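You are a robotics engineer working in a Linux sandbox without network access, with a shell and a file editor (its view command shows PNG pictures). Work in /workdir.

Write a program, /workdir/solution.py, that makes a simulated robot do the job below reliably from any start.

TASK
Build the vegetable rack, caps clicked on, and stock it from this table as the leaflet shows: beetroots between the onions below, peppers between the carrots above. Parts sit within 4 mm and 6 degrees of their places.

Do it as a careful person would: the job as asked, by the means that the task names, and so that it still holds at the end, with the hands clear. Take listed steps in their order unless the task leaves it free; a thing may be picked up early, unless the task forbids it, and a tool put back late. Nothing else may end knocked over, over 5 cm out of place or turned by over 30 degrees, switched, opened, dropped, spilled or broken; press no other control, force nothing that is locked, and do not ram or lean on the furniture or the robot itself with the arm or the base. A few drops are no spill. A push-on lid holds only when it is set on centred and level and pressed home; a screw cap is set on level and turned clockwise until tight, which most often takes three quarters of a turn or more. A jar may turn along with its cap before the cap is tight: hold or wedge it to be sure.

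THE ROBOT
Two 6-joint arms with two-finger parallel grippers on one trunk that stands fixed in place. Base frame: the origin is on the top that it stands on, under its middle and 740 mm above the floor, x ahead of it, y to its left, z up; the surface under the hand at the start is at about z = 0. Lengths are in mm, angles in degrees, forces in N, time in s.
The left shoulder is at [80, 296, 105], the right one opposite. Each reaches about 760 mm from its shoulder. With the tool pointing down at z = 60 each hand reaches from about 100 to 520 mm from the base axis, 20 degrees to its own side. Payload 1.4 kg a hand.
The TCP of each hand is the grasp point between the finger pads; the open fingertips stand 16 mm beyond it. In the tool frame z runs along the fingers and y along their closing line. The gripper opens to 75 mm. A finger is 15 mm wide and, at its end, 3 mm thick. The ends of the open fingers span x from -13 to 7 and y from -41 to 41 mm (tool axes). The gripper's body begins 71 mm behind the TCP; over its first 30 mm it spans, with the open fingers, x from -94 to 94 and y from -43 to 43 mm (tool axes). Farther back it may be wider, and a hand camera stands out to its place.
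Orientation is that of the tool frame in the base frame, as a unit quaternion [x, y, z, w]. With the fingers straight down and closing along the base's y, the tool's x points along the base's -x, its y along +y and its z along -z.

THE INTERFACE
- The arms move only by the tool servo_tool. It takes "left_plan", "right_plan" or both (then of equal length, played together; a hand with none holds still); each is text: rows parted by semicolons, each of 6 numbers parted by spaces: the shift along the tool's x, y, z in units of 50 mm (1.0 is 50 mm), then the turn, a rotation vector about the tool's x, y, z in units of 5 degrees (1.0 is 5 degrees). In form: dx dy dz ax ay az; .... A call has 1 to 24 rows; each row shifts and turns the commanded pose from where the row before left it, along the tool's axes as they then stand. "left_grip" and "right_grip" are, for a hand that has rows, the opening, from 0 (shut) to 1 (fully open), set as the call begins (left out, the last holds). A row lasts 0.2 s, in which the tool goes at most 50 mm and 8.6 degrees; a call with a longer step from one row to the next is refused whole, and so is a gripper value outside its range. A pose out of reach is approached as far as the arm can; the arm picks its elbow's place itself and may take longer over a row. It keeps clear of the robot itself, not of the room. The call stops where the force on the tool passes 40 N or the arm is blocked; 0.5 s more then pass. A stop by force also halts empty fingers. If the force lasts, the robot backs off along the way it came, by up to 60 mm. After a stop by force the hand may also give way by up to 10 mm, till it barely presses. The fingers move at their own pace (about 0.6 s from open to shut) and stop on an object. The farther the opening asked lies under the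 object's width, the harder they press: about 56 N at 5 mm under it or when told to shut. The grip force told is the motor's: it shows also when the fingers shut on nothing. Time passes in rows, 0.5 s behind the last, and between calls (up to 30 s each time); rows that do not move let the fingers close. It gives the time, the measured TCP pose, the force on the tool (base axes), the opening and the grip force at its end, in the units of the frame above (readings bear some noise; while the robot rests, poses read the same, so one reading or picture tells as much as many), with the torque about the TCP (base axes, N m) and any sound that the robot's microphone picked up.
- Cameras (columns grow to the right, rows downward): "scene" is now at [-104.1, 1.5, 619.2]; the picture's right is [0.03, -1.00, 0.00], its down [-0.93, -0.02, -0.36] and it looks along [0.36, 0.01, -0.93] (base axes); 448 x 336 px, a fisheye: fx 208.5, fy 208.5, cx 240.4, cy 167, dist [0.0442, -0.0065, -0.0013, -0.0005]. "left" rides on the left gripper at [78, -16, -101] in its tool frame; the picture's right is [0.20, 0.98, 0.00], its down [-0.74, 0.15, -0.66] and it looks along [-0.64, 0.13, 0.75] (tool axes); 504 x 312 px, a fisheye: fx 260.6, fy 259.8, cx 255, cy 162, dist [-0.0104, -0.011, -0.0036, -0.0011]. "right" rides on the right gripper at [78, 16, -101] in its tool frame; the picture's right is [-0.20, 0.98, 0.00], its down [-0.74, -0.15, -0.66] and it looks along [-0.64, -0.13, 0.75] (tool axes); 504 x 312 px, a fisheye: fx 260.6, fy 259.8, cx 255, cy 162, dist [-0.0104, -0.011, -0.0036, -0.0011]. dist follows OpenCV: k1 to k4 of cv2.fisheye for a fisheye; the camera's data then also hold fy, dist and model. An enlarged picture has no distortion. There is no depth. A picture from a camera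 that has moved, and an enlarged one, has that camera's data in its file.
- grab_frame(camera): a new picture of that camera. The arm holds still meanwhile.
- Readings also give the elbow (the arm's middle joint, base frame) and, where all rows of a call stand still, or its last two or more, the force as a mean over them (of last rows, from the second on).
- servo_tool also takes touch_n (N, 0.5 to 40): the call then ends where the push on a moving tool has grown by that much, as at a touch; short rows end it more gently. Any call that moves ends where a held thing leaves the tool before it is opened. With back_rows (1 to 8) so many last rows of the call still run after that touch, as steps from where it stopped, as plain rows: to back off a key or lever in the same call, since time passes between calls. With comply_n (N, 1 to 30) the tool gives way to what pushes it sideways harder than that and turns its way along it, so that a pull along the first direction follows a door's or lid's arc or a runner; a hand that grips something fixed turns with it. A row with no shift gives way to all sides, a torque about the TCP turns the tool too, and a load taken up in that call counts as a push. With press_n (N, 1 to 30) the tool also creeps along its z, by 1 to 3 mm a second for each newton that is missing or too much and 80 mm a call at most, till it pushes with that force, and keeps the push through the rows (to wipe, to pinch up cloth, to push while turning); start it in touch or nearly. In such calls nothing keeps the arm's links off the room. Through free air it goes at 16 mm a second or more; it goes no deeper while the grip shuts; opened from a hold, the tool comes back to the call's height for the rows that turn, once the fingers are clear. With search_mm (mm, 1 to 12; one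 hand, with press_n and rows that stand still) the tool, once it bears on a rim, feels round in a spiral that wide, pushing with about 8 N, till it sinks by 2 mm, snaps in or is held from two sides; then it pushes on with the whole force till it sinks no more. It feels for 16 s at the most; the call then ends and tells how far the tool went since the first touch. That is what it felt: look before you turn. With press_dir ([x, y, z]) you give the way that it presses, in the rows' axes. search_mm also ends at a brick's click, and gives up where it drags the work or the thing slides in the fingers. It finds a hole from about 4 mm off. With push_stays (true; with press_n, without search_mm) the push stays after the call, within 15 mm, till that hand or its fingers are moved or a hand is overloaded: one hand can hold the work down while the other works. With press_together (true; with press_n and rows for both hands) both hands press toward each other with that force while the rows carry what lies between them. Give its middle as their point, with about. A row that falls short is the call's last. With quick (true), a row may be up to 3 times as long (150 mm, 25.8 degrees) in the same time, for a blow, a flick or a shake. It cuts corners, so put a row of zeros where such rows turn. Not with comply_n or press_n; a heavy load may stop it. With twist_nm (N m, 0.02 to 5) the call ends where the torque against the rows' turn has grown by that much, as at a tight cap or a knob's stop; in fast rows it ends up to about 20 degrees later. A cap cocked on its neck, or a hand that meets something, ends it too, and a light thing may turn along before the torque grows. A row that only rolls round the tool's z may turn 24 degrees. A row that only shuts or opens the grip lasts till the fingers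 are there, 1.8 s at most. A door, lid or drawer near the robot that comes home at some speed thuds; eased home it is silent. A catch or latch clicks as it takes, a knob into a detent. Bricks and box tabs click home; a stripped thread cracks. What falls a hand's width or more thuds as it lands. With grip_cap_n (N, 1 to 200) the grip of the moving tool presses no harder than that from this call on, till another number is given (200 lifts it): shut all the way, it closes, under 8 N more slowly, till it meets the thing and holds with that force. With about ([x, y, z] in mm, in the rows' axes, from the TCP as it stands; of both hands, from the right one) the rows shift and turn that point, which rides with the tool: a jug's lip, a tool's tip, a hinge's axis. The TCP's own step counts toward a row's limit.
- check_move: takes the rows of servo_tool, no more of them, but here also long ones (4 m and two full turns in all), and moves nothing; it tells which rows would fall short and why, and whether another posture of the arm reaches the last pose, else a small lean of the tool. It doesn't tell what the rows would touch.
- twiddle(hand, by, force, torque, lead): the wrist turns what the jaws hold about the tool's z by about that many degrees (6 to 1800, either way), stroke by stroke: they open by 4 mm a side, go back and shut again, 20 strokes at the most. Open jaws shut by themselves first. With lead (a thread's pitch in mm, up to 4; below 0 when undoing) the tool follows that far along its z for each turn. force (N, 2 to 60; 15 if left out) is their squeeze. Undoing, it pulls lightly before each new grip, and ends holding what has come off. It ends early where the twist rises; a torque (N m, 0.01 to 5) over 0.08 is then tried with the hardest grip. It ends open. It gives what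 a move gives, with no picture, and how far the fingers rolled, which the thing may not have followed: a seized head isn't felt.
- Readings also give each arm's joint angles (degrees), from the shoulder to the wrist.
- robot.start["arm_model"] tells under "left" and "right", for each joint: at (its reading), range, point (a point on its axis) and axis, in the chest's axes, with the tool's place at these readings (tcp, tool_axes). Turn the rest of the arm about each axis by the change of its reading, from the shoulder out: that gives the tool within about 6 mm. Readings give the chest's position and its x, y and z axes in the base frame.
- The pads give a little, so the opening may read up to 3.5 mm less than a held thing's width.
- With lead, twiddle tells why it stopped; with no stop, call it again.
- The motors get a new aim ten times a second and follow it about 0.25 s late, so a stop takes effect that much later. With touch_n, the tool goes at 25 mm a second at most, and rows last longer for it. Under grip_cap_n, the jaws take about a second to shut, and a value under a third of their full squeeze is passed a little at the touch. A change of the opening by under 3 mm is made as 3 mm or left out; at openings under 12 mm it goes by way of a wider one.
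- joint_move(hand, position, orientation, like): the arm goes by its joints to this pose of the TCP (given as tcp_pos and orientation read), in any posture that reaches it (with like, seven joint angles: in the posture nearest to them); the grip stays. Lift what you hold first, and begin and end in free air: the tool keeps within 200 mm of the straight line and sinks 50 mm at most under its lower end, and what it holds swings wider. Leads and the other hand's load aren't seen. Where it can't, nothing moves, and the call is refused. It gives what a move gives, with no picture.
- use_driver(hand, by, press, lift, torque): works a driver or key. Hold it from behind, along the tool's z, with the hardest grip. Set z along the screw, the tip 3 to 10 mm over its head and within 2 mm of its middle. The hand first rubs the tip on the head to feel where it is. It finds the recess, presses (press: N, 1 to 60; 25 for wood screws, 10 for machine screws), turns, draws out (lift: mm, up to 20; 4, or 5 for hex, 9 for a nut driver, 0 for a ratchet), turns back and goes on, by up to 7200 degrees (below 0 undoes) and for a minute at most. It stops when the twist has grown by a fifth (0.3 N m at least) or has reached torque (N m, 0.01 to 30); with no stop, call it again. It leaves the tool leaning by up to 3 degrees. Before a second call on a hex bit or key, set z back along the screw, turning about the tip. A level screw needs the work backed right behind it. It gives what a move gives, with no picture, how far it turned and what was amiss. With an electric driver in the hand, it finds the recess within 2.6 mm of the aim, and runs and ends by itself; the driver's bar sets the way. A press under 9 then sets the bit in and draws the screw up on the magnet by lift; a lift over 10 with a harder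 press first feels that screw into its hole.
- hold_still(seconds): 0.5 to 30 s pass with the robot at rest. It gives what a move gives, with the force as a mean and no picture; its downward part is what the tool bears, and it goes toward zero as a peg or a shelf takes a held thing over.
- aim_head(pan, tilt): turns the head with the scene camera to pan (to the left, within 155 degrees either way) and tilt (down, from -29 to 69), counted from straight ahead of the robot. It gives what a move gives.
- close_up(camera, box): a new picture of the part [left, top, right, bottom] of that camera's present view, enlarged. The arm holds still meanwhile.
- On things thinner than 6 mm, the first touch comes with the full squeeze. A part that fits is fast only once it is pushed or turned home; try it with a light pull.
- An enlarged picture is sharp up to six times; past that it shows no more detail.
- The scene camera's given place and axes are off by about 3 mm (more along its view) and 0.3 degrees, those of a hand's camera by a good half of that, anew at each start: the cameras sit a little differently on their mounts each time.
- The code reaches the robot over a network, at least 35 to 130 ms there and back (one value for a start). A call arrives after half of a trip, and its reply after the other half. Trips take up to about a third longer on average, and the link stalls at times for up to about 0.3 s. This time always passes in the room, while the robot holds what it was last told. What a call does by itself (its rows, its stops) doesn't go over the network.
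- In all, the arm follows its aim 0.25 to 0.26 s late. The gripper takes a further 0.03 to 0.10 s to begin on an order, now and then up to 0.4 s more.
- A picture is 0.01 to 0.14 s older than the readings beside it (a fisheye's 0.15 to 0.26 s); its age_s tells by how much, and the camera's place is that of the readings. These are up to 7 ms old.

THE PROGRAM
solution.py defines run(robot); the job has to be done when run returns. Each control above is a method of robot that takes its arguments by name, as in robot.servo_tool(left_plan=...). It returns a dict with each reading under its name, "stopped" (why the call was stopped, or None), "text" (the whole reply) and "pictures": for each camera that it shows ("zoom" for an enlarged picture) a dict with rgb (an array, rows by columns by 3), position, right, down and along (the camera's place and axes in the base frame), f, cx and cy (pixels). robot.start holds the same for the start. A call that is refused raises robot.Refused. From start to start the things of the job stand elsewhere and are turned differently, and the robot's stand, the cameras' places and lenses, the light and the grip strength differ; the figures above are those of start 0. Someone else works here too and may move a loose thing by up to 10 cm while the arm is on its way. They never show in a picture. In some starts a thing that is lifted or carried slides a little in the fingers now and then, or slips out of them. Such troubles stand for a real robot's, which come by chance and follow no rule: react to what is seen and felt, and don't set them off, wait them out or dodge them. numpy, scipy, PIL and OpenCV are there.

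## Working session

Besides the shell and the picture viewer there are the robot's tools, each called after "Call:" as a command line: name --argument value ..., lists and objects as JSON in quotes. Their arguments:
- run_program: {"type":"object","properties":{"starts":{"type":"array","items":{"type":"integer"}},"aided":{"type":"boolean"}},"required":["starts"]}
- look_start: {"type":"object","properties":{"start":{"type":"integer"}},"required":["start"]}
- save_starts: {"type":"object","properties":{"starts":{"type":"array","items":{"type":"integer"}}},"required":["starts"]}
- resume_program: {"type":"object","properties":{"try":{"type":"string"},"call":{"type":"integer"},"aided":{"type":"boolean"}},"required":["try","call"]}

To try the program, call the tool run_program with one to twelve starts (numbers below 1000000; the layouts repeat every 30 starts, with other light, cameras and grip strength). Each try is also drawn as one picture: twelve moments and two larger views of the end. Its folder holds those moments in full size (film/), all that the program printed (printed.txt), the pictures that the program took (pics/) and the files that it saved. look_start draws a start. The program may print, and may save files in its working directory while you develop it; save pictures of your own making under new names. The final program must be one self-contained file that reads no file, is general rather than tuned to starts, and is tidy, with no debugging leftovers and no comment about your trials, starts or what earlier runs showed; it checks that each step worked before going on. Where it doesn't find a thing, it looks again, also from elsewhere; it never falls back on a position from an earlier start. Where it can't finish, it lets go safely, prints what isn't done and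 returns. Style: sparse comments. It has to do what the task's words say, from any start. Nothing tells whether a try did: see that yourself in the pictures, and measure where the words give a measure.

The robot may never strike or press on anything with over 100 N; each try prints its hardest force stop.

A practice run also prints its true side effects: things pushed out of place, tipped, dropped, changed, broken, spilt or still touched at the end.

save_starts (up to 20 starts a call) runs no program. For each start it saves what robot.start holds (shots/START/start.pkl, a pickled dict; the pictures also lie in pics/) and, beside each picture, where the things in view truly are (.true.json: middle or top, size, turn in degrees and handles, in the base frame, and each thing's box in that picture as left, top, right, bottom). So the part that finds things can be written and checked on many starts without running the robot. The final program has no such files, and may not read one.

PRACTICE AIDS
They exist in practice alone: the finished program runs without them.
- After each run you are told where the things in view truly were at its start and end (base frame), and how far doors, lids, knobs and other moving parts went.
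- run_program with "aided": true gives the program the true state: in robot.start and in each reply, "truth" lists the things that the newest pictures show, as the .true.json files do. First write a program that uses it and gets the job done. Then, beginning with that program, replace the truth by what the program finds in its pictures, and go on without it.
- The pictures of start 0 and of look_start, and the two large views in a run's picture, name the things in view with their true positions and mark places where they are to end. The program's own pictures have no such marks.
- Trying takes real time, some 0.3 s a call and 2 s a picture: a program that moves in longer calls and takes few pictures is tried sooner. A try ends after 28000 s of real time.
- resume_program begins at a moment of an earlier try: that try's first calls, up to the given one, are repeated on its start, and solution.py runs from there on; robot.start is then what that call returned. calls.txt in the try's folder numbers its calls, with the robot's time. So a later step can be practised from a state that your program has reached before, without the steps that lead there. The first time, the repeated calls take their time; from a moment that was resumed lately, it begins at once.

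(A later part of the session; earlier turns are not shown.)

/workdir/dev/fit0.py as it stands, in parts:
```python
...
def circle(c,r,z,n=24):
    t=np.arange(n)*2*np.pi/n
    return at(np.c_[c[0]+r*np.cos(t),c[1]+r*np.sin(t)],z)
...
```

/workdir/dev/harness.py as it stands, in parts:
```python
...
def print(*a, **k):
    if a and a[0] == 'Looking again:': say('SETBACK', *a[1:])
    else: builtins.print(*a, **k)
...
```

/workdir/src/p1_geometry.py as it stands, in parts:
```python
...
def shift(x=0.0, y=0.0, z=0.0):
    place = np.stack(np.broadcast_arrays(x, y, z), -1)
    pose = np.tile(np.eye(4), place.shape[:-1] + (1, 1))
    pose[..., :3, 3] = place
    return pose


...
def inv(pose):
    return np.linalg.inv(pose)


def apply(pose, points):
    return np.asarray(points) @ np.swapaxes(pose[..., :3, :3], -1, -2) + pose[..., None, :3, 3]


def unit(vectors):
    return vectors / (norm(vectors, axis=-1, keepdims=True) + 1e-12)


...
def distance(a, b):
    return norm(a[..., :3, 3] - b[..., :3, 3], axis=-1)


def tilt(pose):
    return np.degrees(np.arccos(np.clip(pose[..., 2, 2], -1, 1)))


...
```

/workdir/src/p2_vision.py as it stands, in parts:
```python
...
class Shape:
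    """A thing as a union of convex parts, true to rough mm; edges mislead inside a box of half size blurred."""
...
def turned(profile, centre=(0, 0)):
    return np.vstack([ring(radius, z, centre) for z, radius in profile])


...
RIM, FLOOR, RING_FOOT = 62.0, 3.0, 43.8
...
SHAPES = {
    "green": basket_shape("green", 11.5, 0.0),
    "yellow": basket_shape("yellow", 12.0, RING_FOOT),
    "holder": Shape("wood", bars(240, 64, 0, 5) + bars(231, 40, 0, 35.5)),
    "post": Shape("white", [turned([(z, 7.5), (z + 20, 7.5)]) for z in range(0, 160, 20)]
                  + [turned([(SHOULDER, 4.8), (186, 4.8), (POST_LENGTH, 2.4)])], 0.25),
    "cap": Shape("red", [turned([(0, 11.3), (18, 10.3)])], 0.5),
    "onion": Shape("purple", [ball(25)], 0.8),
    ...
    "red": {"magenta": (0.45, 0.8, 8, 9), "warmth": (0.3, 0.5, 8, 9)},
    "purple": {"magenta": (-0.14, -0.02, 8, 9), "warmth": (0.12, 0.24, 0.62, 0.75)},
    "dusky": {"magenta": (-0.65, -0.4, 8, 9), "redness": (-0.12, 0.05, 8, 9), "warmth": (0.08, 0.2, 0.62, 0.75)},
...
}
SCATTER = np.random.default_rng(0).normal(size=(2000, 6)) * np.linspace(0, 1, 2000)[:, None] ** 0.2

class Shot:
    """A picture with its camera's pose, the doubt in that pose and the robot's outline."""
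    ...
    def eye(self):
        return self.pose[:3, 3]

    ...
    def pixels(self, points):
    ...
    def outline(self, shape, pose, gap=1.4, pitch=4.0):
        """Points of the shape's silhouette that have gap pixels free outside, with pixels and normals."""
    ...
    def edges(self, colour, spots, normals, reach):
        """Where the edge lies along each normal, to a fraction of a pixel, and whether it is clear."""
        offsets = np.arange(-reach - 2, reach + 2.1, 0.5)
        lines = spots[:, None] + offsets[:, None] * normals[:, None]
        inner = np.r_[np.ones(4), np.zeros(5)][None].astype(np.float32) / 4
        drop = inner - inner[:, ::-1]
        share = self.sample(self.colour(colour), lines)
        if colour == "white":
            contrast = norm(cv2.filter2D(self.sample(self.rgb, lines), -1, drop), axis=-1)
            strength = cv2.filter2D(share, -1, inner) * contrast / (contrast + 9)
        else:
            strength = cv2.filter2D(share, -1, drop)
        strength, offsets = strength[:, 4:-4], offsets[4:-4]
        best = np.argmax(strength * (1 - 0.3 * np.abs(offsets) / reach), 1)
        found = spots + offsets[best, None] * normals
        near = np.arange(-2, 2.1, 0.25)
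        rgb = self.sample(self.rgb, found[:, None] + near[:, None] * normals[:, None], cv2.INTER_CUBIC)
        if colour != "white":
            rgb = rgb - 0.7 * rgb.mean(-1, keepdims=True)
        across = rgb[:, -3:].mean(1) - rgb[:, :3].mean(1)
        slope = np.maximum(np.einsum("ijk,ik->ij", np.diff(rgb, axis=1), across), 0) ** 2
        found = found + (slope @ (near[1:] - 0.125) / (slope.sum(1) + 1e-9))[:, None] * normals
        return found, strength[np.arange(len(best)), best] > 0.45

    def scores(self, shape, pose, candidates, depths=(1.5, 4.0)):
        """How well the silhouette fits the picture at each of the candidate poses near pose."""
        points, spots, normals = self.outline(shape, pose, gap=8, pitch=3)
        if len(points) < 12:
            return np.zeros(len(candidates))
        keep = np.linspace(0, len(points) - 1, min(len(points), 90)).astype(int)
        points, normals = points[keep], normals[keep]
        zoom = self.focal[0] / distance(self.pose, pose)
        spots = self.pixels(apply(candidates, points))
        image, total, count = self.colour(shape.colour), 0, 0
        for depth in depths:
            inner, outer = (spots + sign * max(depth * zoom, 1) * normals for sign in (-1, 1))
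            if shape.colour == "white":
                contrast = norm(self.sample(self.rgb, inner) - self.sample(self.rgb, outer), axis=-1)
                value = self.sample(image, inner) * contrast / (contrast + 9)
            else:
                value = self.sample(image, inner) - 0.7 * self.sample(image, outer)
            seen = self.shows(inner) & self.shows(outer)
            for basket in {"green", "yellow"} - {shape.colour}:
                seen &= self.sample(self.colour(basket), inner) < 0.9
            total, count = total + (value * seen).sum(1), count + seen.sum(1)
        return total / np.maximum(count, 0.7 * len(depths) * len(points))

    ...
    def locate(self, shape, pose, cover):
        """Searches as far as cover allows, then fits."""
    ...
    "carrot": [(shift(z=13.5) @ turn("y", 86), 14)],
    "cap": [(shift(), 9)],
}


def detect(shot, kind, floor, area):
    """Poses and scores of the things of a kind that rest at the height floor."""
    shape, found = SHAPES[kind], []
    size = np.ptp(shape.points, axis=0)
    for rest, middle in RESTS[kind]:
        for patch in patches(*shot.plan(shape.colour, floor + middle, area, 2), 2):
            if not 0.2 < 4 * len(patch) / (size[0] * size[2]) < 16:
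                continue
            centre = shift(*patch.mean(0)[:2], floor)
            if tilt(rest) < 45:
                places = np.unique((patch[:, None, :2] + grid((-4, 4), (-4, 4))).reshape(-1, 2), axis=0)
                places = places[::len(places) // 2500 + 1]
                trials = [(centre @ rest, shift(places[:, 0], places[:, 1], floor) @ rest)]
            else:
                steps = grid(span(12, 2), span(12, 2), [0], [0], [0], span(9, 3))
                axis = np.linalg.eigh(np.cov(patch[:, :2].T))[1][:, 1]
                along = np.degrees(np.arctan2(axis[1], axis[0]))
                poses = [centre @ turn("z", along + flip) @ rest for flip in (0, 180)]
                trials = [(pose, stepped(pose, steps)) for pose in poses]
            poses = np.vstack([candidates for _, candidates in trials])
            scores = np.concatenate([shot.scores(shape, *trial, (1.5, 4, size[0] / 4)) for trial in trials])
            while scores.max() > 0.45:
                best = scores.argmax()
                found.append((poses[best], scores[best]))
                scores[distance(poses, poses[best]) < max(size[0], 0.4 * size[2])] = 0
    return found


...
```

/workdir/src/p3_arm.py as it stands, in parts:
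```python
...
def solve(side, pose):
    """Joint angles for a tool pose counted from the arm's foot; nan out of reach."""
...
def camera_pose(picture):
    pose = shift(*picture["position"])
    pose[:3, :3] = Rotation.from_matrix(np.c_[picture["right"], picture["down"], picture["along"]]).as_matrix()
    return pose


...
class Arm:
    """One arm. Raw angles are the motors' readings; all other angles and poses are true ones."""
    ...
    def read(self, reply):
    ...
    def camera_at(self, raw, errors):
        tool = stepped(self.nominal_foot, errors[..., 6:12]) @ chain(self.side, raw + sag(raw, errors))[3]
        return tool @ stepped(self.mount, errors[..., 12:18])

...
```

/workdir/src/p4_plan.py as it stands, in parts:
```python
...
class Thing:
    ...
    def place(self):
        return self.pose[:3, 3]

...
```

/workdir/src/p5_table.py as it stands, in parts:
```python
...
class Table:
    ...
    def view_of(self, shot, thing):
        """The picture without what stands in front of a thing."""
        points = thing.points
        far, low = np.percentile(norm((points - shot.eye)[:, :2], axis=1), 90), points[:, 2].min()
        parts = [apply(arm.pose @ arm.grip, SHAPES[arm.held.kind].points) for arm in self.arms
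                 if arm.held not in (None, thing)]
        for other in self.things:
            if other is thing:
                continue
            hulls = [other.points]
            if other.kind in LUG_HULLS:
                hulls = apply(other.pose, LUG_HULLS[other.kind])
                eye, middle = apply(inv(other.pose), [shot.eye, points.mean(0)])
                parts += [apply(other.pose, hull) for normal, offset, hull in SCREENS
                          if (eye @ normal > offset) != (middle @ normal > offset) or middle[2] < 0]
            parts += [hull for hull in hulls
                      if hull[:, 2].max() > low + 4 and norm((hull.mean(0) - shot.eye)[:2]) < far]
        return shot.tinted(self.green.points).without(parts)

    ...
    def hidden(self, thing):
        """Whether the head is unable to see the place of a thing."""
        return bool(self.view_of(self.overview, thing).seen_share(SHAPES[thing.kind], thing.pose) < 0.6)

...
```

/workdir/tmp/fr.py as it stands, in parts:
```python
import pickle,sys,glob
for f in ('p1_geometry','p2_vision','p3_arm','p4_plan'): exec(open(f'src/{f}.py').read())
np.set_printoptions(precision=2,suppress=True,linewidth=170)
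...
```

View /workdir/tmp/a.png

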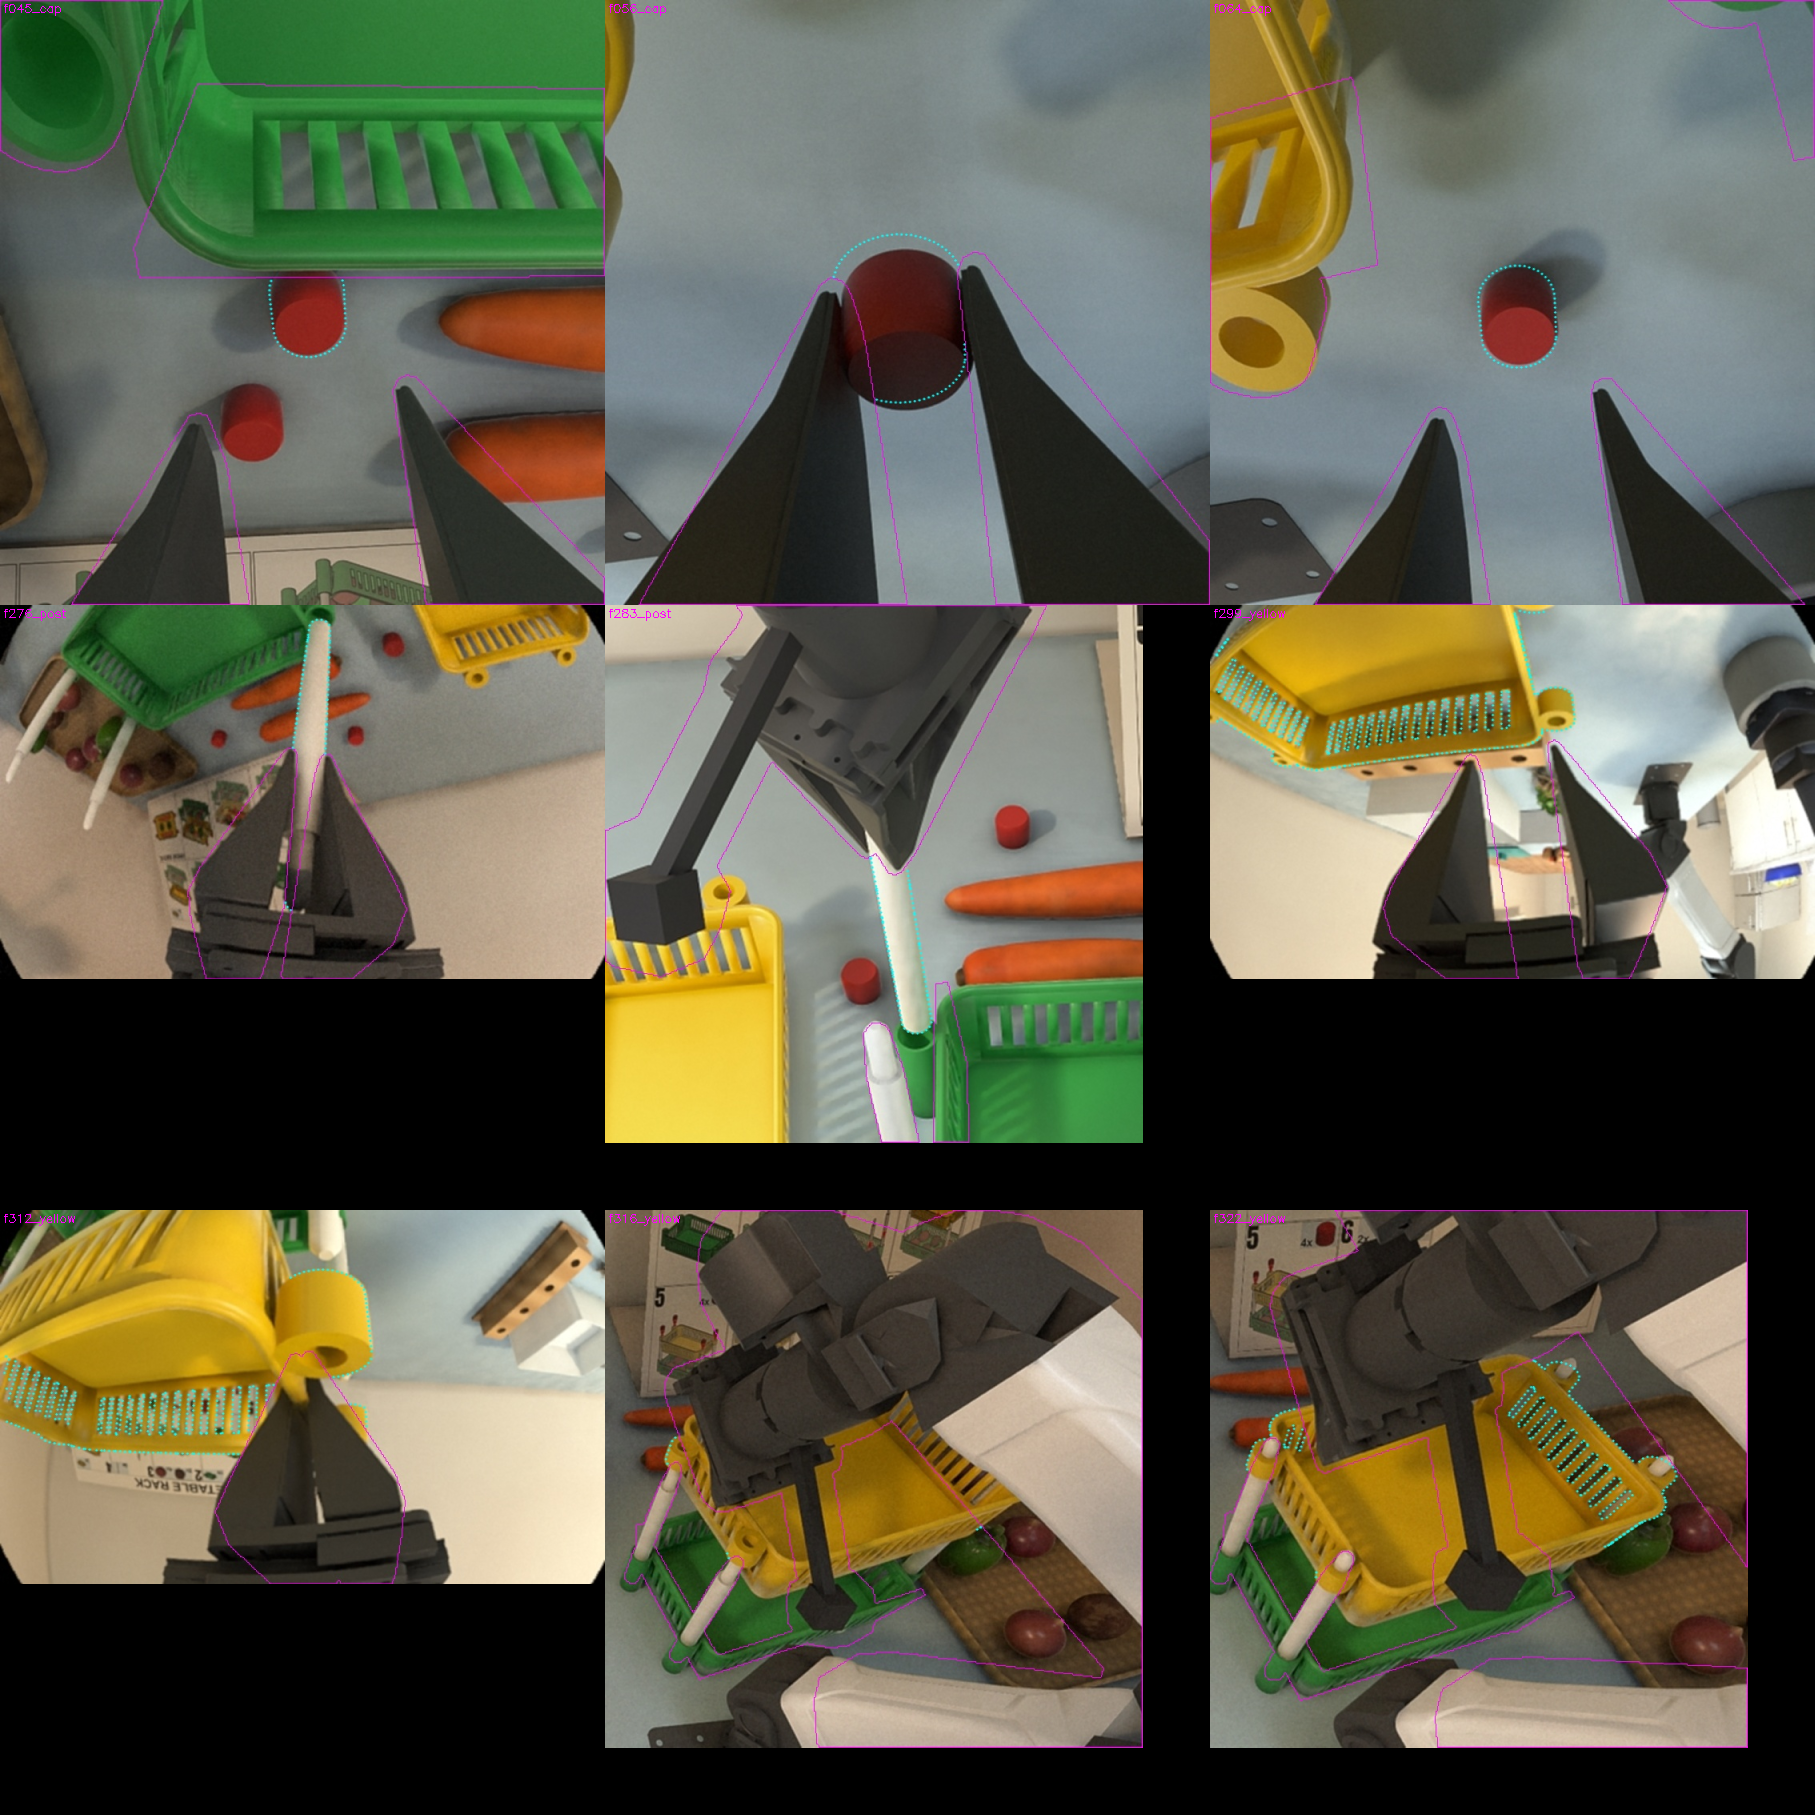

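```bash
cd /workdir && ls runs/018_start0/pics | sed -n 1,60p | tr '\n' ' '; cat runs/018_start0/pics/056_zoom.json 2>/dev/null | head -30
```

```text
000_left.json 000_left.png 000_right.json 000_right.png 000_scene.json 000_scene.png 010_scene.json 010_scene.png 011_zoom.json 011_zoom.png 012_zoom.json 012_zoom.png 013_zoom.json 013_zoom.png 014_zoom.json 014_zoom.png 015_zoom.json 015_zoom.png 016_zoom.json 016_zoom.png 017_zoom.json 017_zoom.png 018_zoom.json 018_zoom.png 019_zoom.json 019_zoom.png 020_zoom.json 020_zoom.png 024_zoom.json 024_zoom.png 025_right.json 025_right.png 028_zoom.json 028_zoom.png 029_right.json 029_right.png 032_zoom.json 032_zoom.png 033_right.json 033_right.png 037_zoom.json 037_zoom.png 038_right.json 038_right.png 042_zoom.json 042_zoom.png 043_right.json 043_right.png 046_zoom.json 046_zoom.png 047_right.json 047_right.png 053_zoom.json 053_zoom.png 068_zoom.json 068_zoom.png 077_zoom.json 077_zoom.png 083_right.json 083_right.png 
```

```bash
cd /workdir && cat > tmp/cp.py <<'EOF'
import json,glob
for f in ('p1_geometry','p2_vision','p3_arm'): exec(open(f'src/{f}.py').read())
from scipy.optimize import least_squares
np.set_printoptions(precision=2,suppress=True,linewidth=170)
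def load(f):
    d=json.load(open(f+'.json'));d['rgb']=cv2.imread(f+'.png')[:,:,::-1];return Shot(d,camera_pose(d),np.eye(6)*1e-4)
for f in sorted(glob.glob('runs/018_start0/pics/0[0-7]*_zoom.png')):
    s=load(f[:-4])
    if s.size[0]<400 or abs(s.eye[2]-620)>40:
        if 'zoom' in f and int(f.split('/')[-1][:3])>50 and s.eye[2]<400:
            print(f,s.size,s.focal); im=s.rgb
            if '068' in f:
                for y in range(200,345,15): print(y,im[y,250].astype(int),[round(float(s.maps[k][y,250]),2) for k in ('magenta','warmth')])
        else: pass
        continue
    for pose,sc in detect(s,'cap',0,((0,600),(-400,300))):
        if sc<.7: continue
        p=np.r_[pose[:2,3],11.3,10.3,18]
        for it in range(3):
            sh=Shape('red',[turned([(0,p[2]),(p[4],p[3])])]);pts,sp,nr=s.outline(sh,shift(*p[:2]),pitch=1.5);fd,cl=s.edges('red',sp,nr,3)
            t=pts[:,2]/p[4];u=unit(pts[:,:2])
            def r(q): return ((s.pixels(np.c_[q[:2]+u*(q[2]+t*(q[3]-q[2]))[:,None],t*q[4]])-fd)*nr).sum(1)[cl]
            o=least_squares(r,p,loss='soft_l1',f_scale=.3);p=o.x
        print(f[-12:],'zoom %.2f'%(s.focal[0]/distance(s.pose,pose)),p,np.std(o.fun).round(2))
EOF
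python3 tmp/cp.py; python3 -c "
import cv2,numpy as np
a=cv2.imread('/workdir/runs/018_start0/pics/068_zoom.png')[170:370,150:350];b=cv2.imread('/workdir/runs/018_start0/pics/077_zoom.png')[200:330,190:320]
g=lambda x:cv2.resize((255*(x/255.)**.6).astype('uint8'),(600,600),interpolation=cv2.INTER_CUBIC)
cv2.imwrite('/workdir/tmp/a.png',np.hstack([g(a),g(b)]))"
```

```text
011_zoom.png zoom 0.96 [426.63  73.26   9.37  10.47  16.59] 0.29
011_zoom.png zoom 0.92 [ 456.66 -193.63    9.62   10.38   16.52] 0.28
011_zoom.png zoom 0.88 [539.75 -21.45   9.69  10.28  16.83] 0.26
012_zoom.png zoom 1.01 [426.87  73.38   9.53  10.44  16.42] 0.33
014_zoom.png zoom 1.08 [426.85  73.28   9.51  10.52  16.33] 0.32
014_zoom.png zoom 1.03 [ 456.56 -193.66    9.72   10.37   16.71] 0.33
014_zoom.png zoom 0.99 [539.61 -21.47   9.67  10.31  17.02] 0.25
015_zoom.png zoom 1.14 [427.06  73.59   9.49  10.4   16.48] 0.42
017_zoom.png zoom 0.78 [427.06  73.19   9.58  10.31  16.1 ] 0.25
017_zoom.png zoom 0.75 [ 456.79 -193.73    9.57   10.25   16.32] 0.27
017_zoom.png zoom 0.72 [539.68 -21.44   9.5   10.19  16.78] 0.17
019_zoom.png zoom 1.43 [426.56  73.27   9.32  10.46  17.12] 0.52
019_zoom.png zoom 1.32 [539.81 -21.28   9.73  10.42  17.  ] 0.42
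024_zoom.png zoom 1.08 [426.81  73.28   9.44  10.52  16.35] 0.35
024_zoom.png zoom 0.99 [539.74 -21.47   9.74  10.3   16.9 ] 0.25
032_zoom.png zoom 1.08 [426.88  73.29   9.41  10.53  16.27] 0.35
032_zoom.png zoom 1.03 [ 456.66 -193.65    9.73   10.39   16.6 ] 0.29
032_zoom.png zoom 0.99 [539.66 -21.46   9.73  10.31  16.99] 0.25
042_zoom.png zoom 1.13 [426.26  73.07   9.23  10.3   17.1 ] 0.52
046_zoom.png zoom 1.08 [426.6   73.24   9.4   10.53  16.62] 0.34
046_zoom.png zoom 0.99 [539.59 -21.44   9.68  10.28  17.07] 0.24
runs/018_start0/pics/053_zoom.png [504 504] [540. 540.]
runs/018_start0/pics/068_zoom.png [504 504] [676.6 676.6]
200 [124 135 136] [-0.07, -0.04]
215 [73 31 27] [0.68, 0.43]
230 [75 25 22] [0.87, 0.51]
245 [75 24 20] [0.86, 0.56]
260 [76 21 14] [0.8, 0.69]
275 [70 25 21] [0.72, 0.53]
290 [48 23 21] [0.54, 0.33]
305 [47 27 27] [0.45, 0.25]
320 [45 30 28] [0.27, 0.19]
335 [45 33 32] [0.22, 0.15]
runs/018_start0/pics/077_zoom.png [504 504] [533.6 533.6]
```

View /workdir/tmp/a.png

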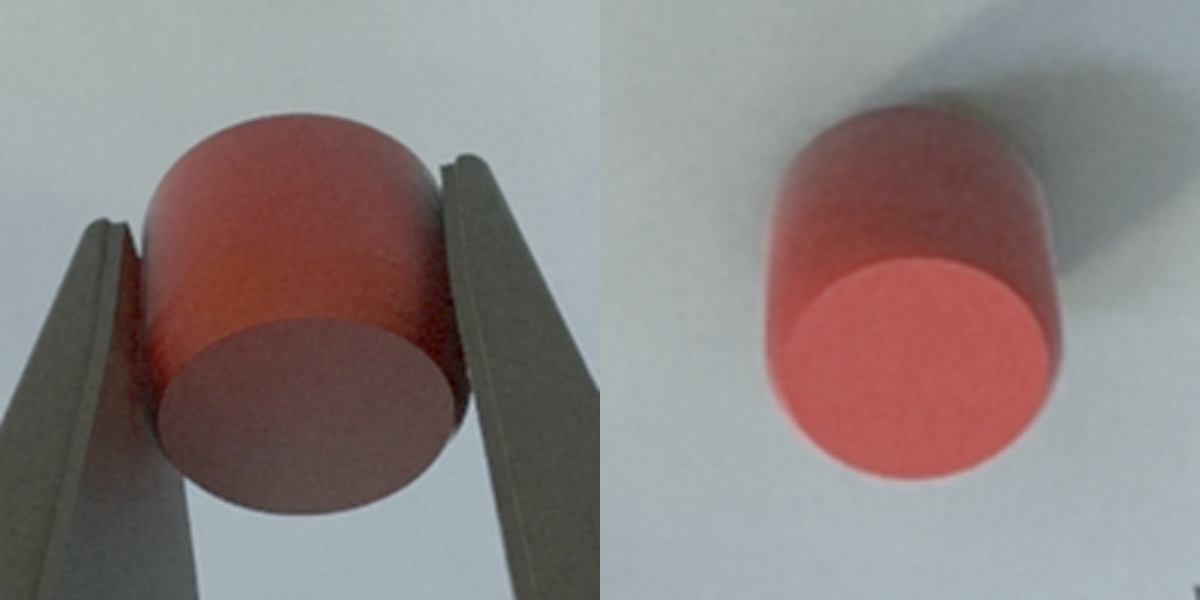

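```bash
cd /workdir && python3 - <<'EOF'
exec(open('/dev/stdin').read()) if 0 else None
open('tmp/ed.py','w').write('''def sub(path, old, new):
    s=open(path).read(); assert s.count(old)==1,(path,old,s.count(old)); open(path,'w').write(s.replace(old,new))
def between(path,a,b,new):
    s=open(path).read(); assert s.count(a)==1,(path,a,s.count(a)); i=s.index(a); j=s.index(b,i) if b else len(s); open(path,'w').write(s[:i]+new+s[j:])
G,V,A,P,T,J=['/workdir/src/'+n+'.py' for n in ('p1_geometry','p2_vision','p3_arm','p4_plan','p5_table','p6_job')]
''')
exec(open('tmp/ed.py').read())
sub(V,'''    "cap": Shape("red", [turned([(0, 11.3), (18, 10.3)])], 0.5),''','''    "cap": Shape("ruddy", [turned([(0, 11.5), (14, 11.5), (18, 10.2)])], 0.25),''')
sub(V,'''    "purple": {"magenta"''','''    "ruddy": {"redness": (0.1, 0.25, 8, 9), "magenta": (-0.05, 0.15, 8, 9)},
    "purple": {"magenta"''')
sub(V,'''SCATTER =''','''FAINT = ("white", "ruddy")  # Edges of these colours are told by contrast.
SCATTER =''')
sub(V,'''        if colour == "white":
            contrast''','''        if colour in FAINT:
            contrast''')
sub(V,'''        if colour != "white":''','''        if colour not in FAINT:''')
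sub(V,'''            if shape.colour == "white":''','''            if shape.colour in FAINT:''')
sub(V,'''    shape, found = SHAPES[kind], []
''','''    shape, found = RED_OF_CAP if kind == "cap" else SHAPES[kind], []
''')
sub(V,'''    "cap": [(shift(), 9)],
}
''','''    "cap": [(shift(), 9)],
}
RED_OF_CAP = Shape("red", [turned([(0, 10.3), (17.5, 10.4)])])
''')
sub(T,'''                          if (eye @ normal > offset) != (middle @ normal > offset) or middle[2] < 0]''',
'''                          if low < other.place[2] + RIM - 5
                          and ((eye @ normal > offset) != (middle @ normal > offset) or middle[2] < 0)]''')
EOF
cat > tmp/cp.py <<'EOF'
import json,glob
for f in ('p1_geometry','p2_vision','p3_arm'): exec(open(f'src/{f}.py').read())
from scipy.optimize import least_squares
np.set_printoptions(precision=2,suppress=True,linewidth=170)
def load(f):
    d=json.load(open(f+'.json'));d['rgb']=cv2.imread(f+'.png')[:,:,::-1];return Shot(d,camera_pose(d),np.eye(6)*1e-4)
ims=[]
def draw(s,sh,pose,z=4,w=60):
    c=s.pixels(apply(pose,[[0,0,9]]))[0].astype(int)-w;c=np.maximum(c,0)
    im=cv2.resize((255*(s.rgb[c[1]:c[1]+2*w,c[0]:c[0]+2*w,::-1]/255)**.7).astype('uint8'),None,fx=z,fy=z,interpolation=cv2.INTER_CUBIC)
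    for u in s.outline(sh,pose,pitch=12/z)[1]: cv2.circle(im,tuple(np.round(((u-c+.5)*z-.5)*16).astype(int)),20,(255,255,0),-1,cv2.LINE_AA,4)
    ims.append(cv2.resize(im,(400,400)))
sh=SHAPES['cap']
for n in ('011','014','019'):
    s=load(f'runs/018_start0/pics/{n}_zoom')
    for pose,sc in detect(s,'cap',0,((0,600),(-400,300))):
        if sc<.7: continue
        p,c,m=s.locate(sh,pose,np.diag([5,5,.4,.3,.3,.01])**2);print(n,round(sc,2),pose[:3,3],p[:3,3],m,np.sqrt(np.diag(c)))
        if n!='011':draw(s,sh,p,10,20)
for n,d in (('077',190),('068',135)):
    s=load(f'runs/018_start0/pics/{n}_zoom')
    ray=s.pose[:3,:3]@np.r_[(np.array([253,268.])-s.centre)/s.focal,1];pose=shift(*s.eye+unit(ray)*d-(0,0,9))
    if n=='068':
        s.hidden[:,:200]=1;s.hidden[:,298:]=1;s.hidden[260:,:212]=1
    p,c,m=s.locate(sh,pose,np.diag([5,5,5,3,3,.01])**2);print(n,distance(p,s.pose),tilt(p),m,np.sqrt(np.diag(c)));draw(s,sh,p,4,70)
ims+=[ims[0]*0]*(-len(ims)%4)
cv2.imwrite('tmp/a.png',np.vstack([np.hstack(ims[i:i+4]) for i in range(0,len(ims),4)]))
EOF
python3 tmp/cp.py
```

```text
011 0.83 [428.  74.   0.] [427.14  73.09  -0.02] 0.7 [0.67 0.42 0.4  0.3  0.3  0.01]
011 0.88 [ 456. -194.    0.] [ 456.68 -193.93   -0.01] 0.6666666666666666 [0.7  0.47 0.4  0.3  0.3  0.01]
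011 0.86 [540. -22.   0.] [540.08 -21.73  -0.01] 0.6333333333333333 [0.8  0.44 0.4  0.3  0.3  0.01]
014 0.84 [428.  74.   0.] [427.11  73.09  -0.03] 0.7666666666666667 [0.63 0.38 0.4  0.3  0.3  0.01]
014 0.91 [ 456. -194.    0.] [ 456.79 -193.97   -0.02] 0.7666666666666667 [0.65 0.43 0.4  0.3  0.3  0.01]
014 0.9 [540. -22.   0.] [540.1  -21.64  -0.02] 0.7333333333333333 [0.73 0.41 0.4  0.3  0.3  0.01]
019 0.87 [428.  74.   0.] [427.4   73.21  -0.04] 1.0 [0.54 0.31 0.4  0.3  0.3  0.01]
019 0.92 [540. -22.   0.] [540.29 -21.52  -0.03] 0.9 [0.63 0.32 0.4  0.3  0.3  0.01]
077 206.05040288970176 1.395937616448946 0.8833333333333333 [1.12 0.29 1.75 0.84 1.83 0.01]
068 149.4397888759964 2.7029207754303965 0.9622641509433962 [1.1  0.38 1.06 1.77 1.74 0.01]
```

View /workdir/tmp/a.png

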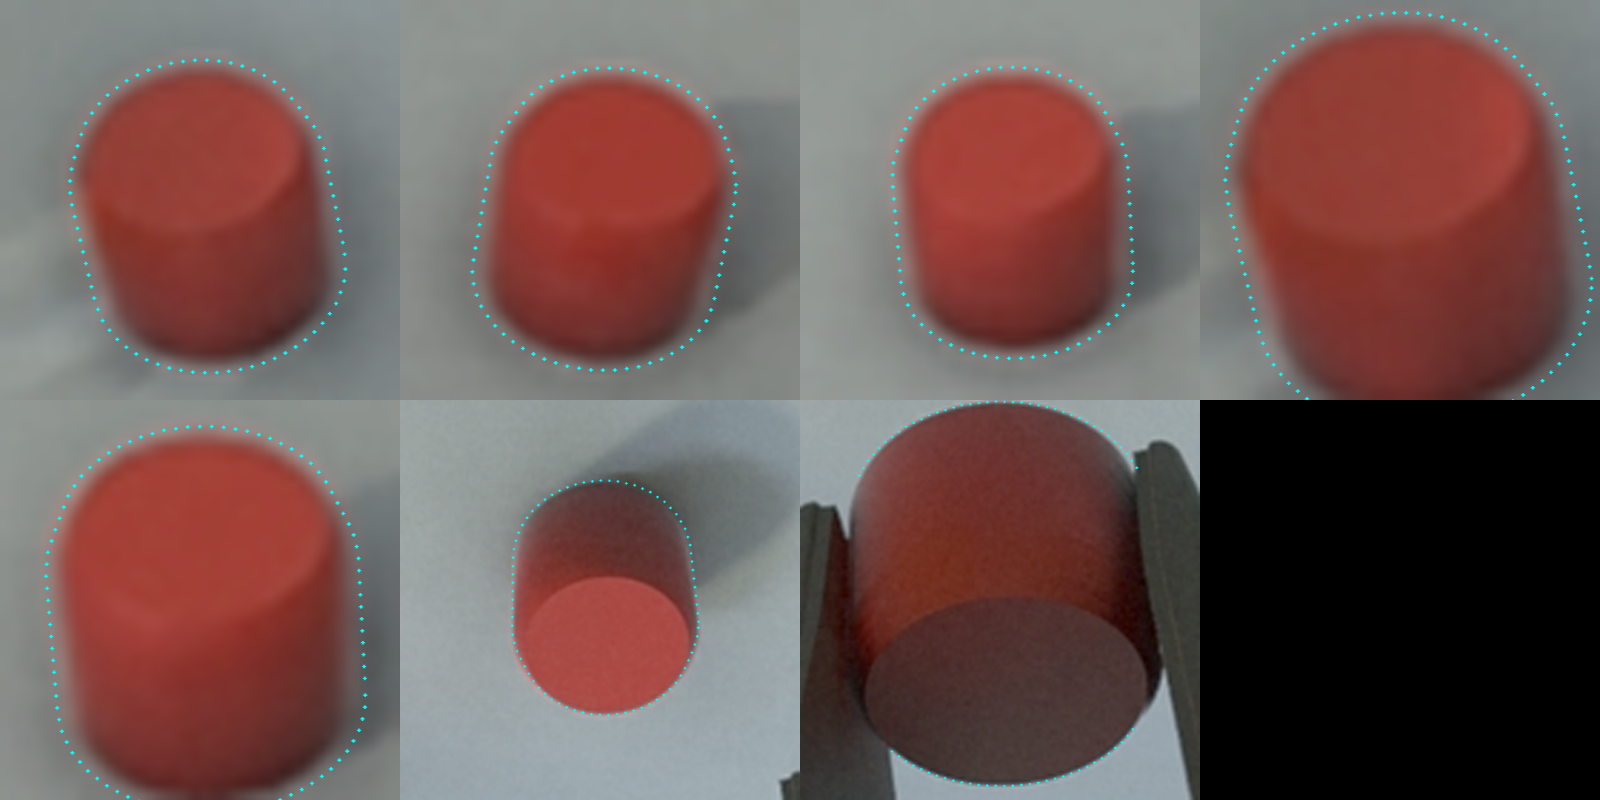

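```bash
cd /workdir && cat > tmp/cp2.py <<'EOF'
exec(open('tmp/cp.py').read().split("sh=SHAPES")[0])
import pickle
class R: pass
r=R();r.start=pickle.load(open('shots/0/start.pkl','rb'));a=Arm(r,'right');a.errors=pickle.load(open('runs/018_start0/cal.pkl','rb'))[1][0]
def solve_shape(s,pose,free,reach):
    p=np.r_[pose[:2,3],11,10,18,10.6]
    for it in range(4):
        prof=lambda q:np.array([(0,q[5]),(1.,q[2]),(14,q[2]),(q[4],q[3])])
        sh=Shape('ruddy',[turned(prof(p))]);pts,sp,nr=s.outline(sh,shift(*p[:2]),pitch=1.5);fd,cl=s.edges('ruddy',sp,nr,reach)
        u=unit(pts[:,:2]);z0=prof(p)[:,0]
        def res(q):
            P=prof(q);return np.r_[((s.pixels(np.c_[q[:2]+u*np.interp(pts[:,2],z0,P[:,1])[:,None],np.interp(pts[:,2],z0,P[:,0])])-fd)*nr).sum(1)[cl],(q[4]-18)*5,(q[5]-q[2]+.4)*1]
        o=least_squares(res,p,loss='soft_l1',f_scale=.3);p=o.x
    return p,np.std(o.fun).round(2)
for n,xy in (('077',(160.8,90.3)),('053',(412,-173.4))):
    s=load(f'runs/018_start0/pics/{n}_zoom');raw=solve(-1,inv(a.nominal_foot)@s.pose@inv(a.mount));s.pose=a.camera_at(raw,a.errors)
    p,c,m=s.locate(SHAPES['cap'],shift(*xy),np.diag([5,5,.1,.1,.1,.01])**2);print(n,distance(p,s.pose),m,solve_shape(s,p,0,4))
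for n in ('014','019','024'):
    s=load(f'runs/018_start0/pics/{n}_zoom')
    for pose,sc in detect(s,'cap',0,((0,600),(-400,300))):
        if sc>.7: print(n,solve_shape(s,pose,0,3))
EOF
python3 tmp/cp2.py
```

```text
077 198.3438957539945 0.8870967741935484 (array([158.74,  87.27,  10.67,  10.03,  16.94,  10.75]), np.float64(0.64))
053 206.5168389706739 0.5737704918032787 (array([ 413.7 , -173.54,   10.7 ,    8.34,   17.96,    9.25]), np.float64(1.06))
014 (array([426.6 ,  73.03,  10.38,   9.74,  17.99,  10.08]), np.float64(0.2))
014 (array([ 456.39, -193.79,   10.35,    9.59,   17.99,   10.1 ]), np.float64(0.2))
014 (array([539.55, -21.55,  10.3 ,   9.66,  17.99,  10.03]), np.float64(0.21))
019 (array([427.05,  73.16,  10.46,   9.57,  17.99,  10.24]), np.float64(0.26))
019 (array([539.81, -21.45,  10.35,   9.67,  17.99,  10.11]), np.float64(0.22))
024 (array([426.63,  73.02,  10.37,   9.73,  17.99,  10.1 ]), np.float64(0.2))
024 (array([539.53, -21.53,  10.28,   9.69,  18.  ,  10.02]), np.float64(0.21))
```

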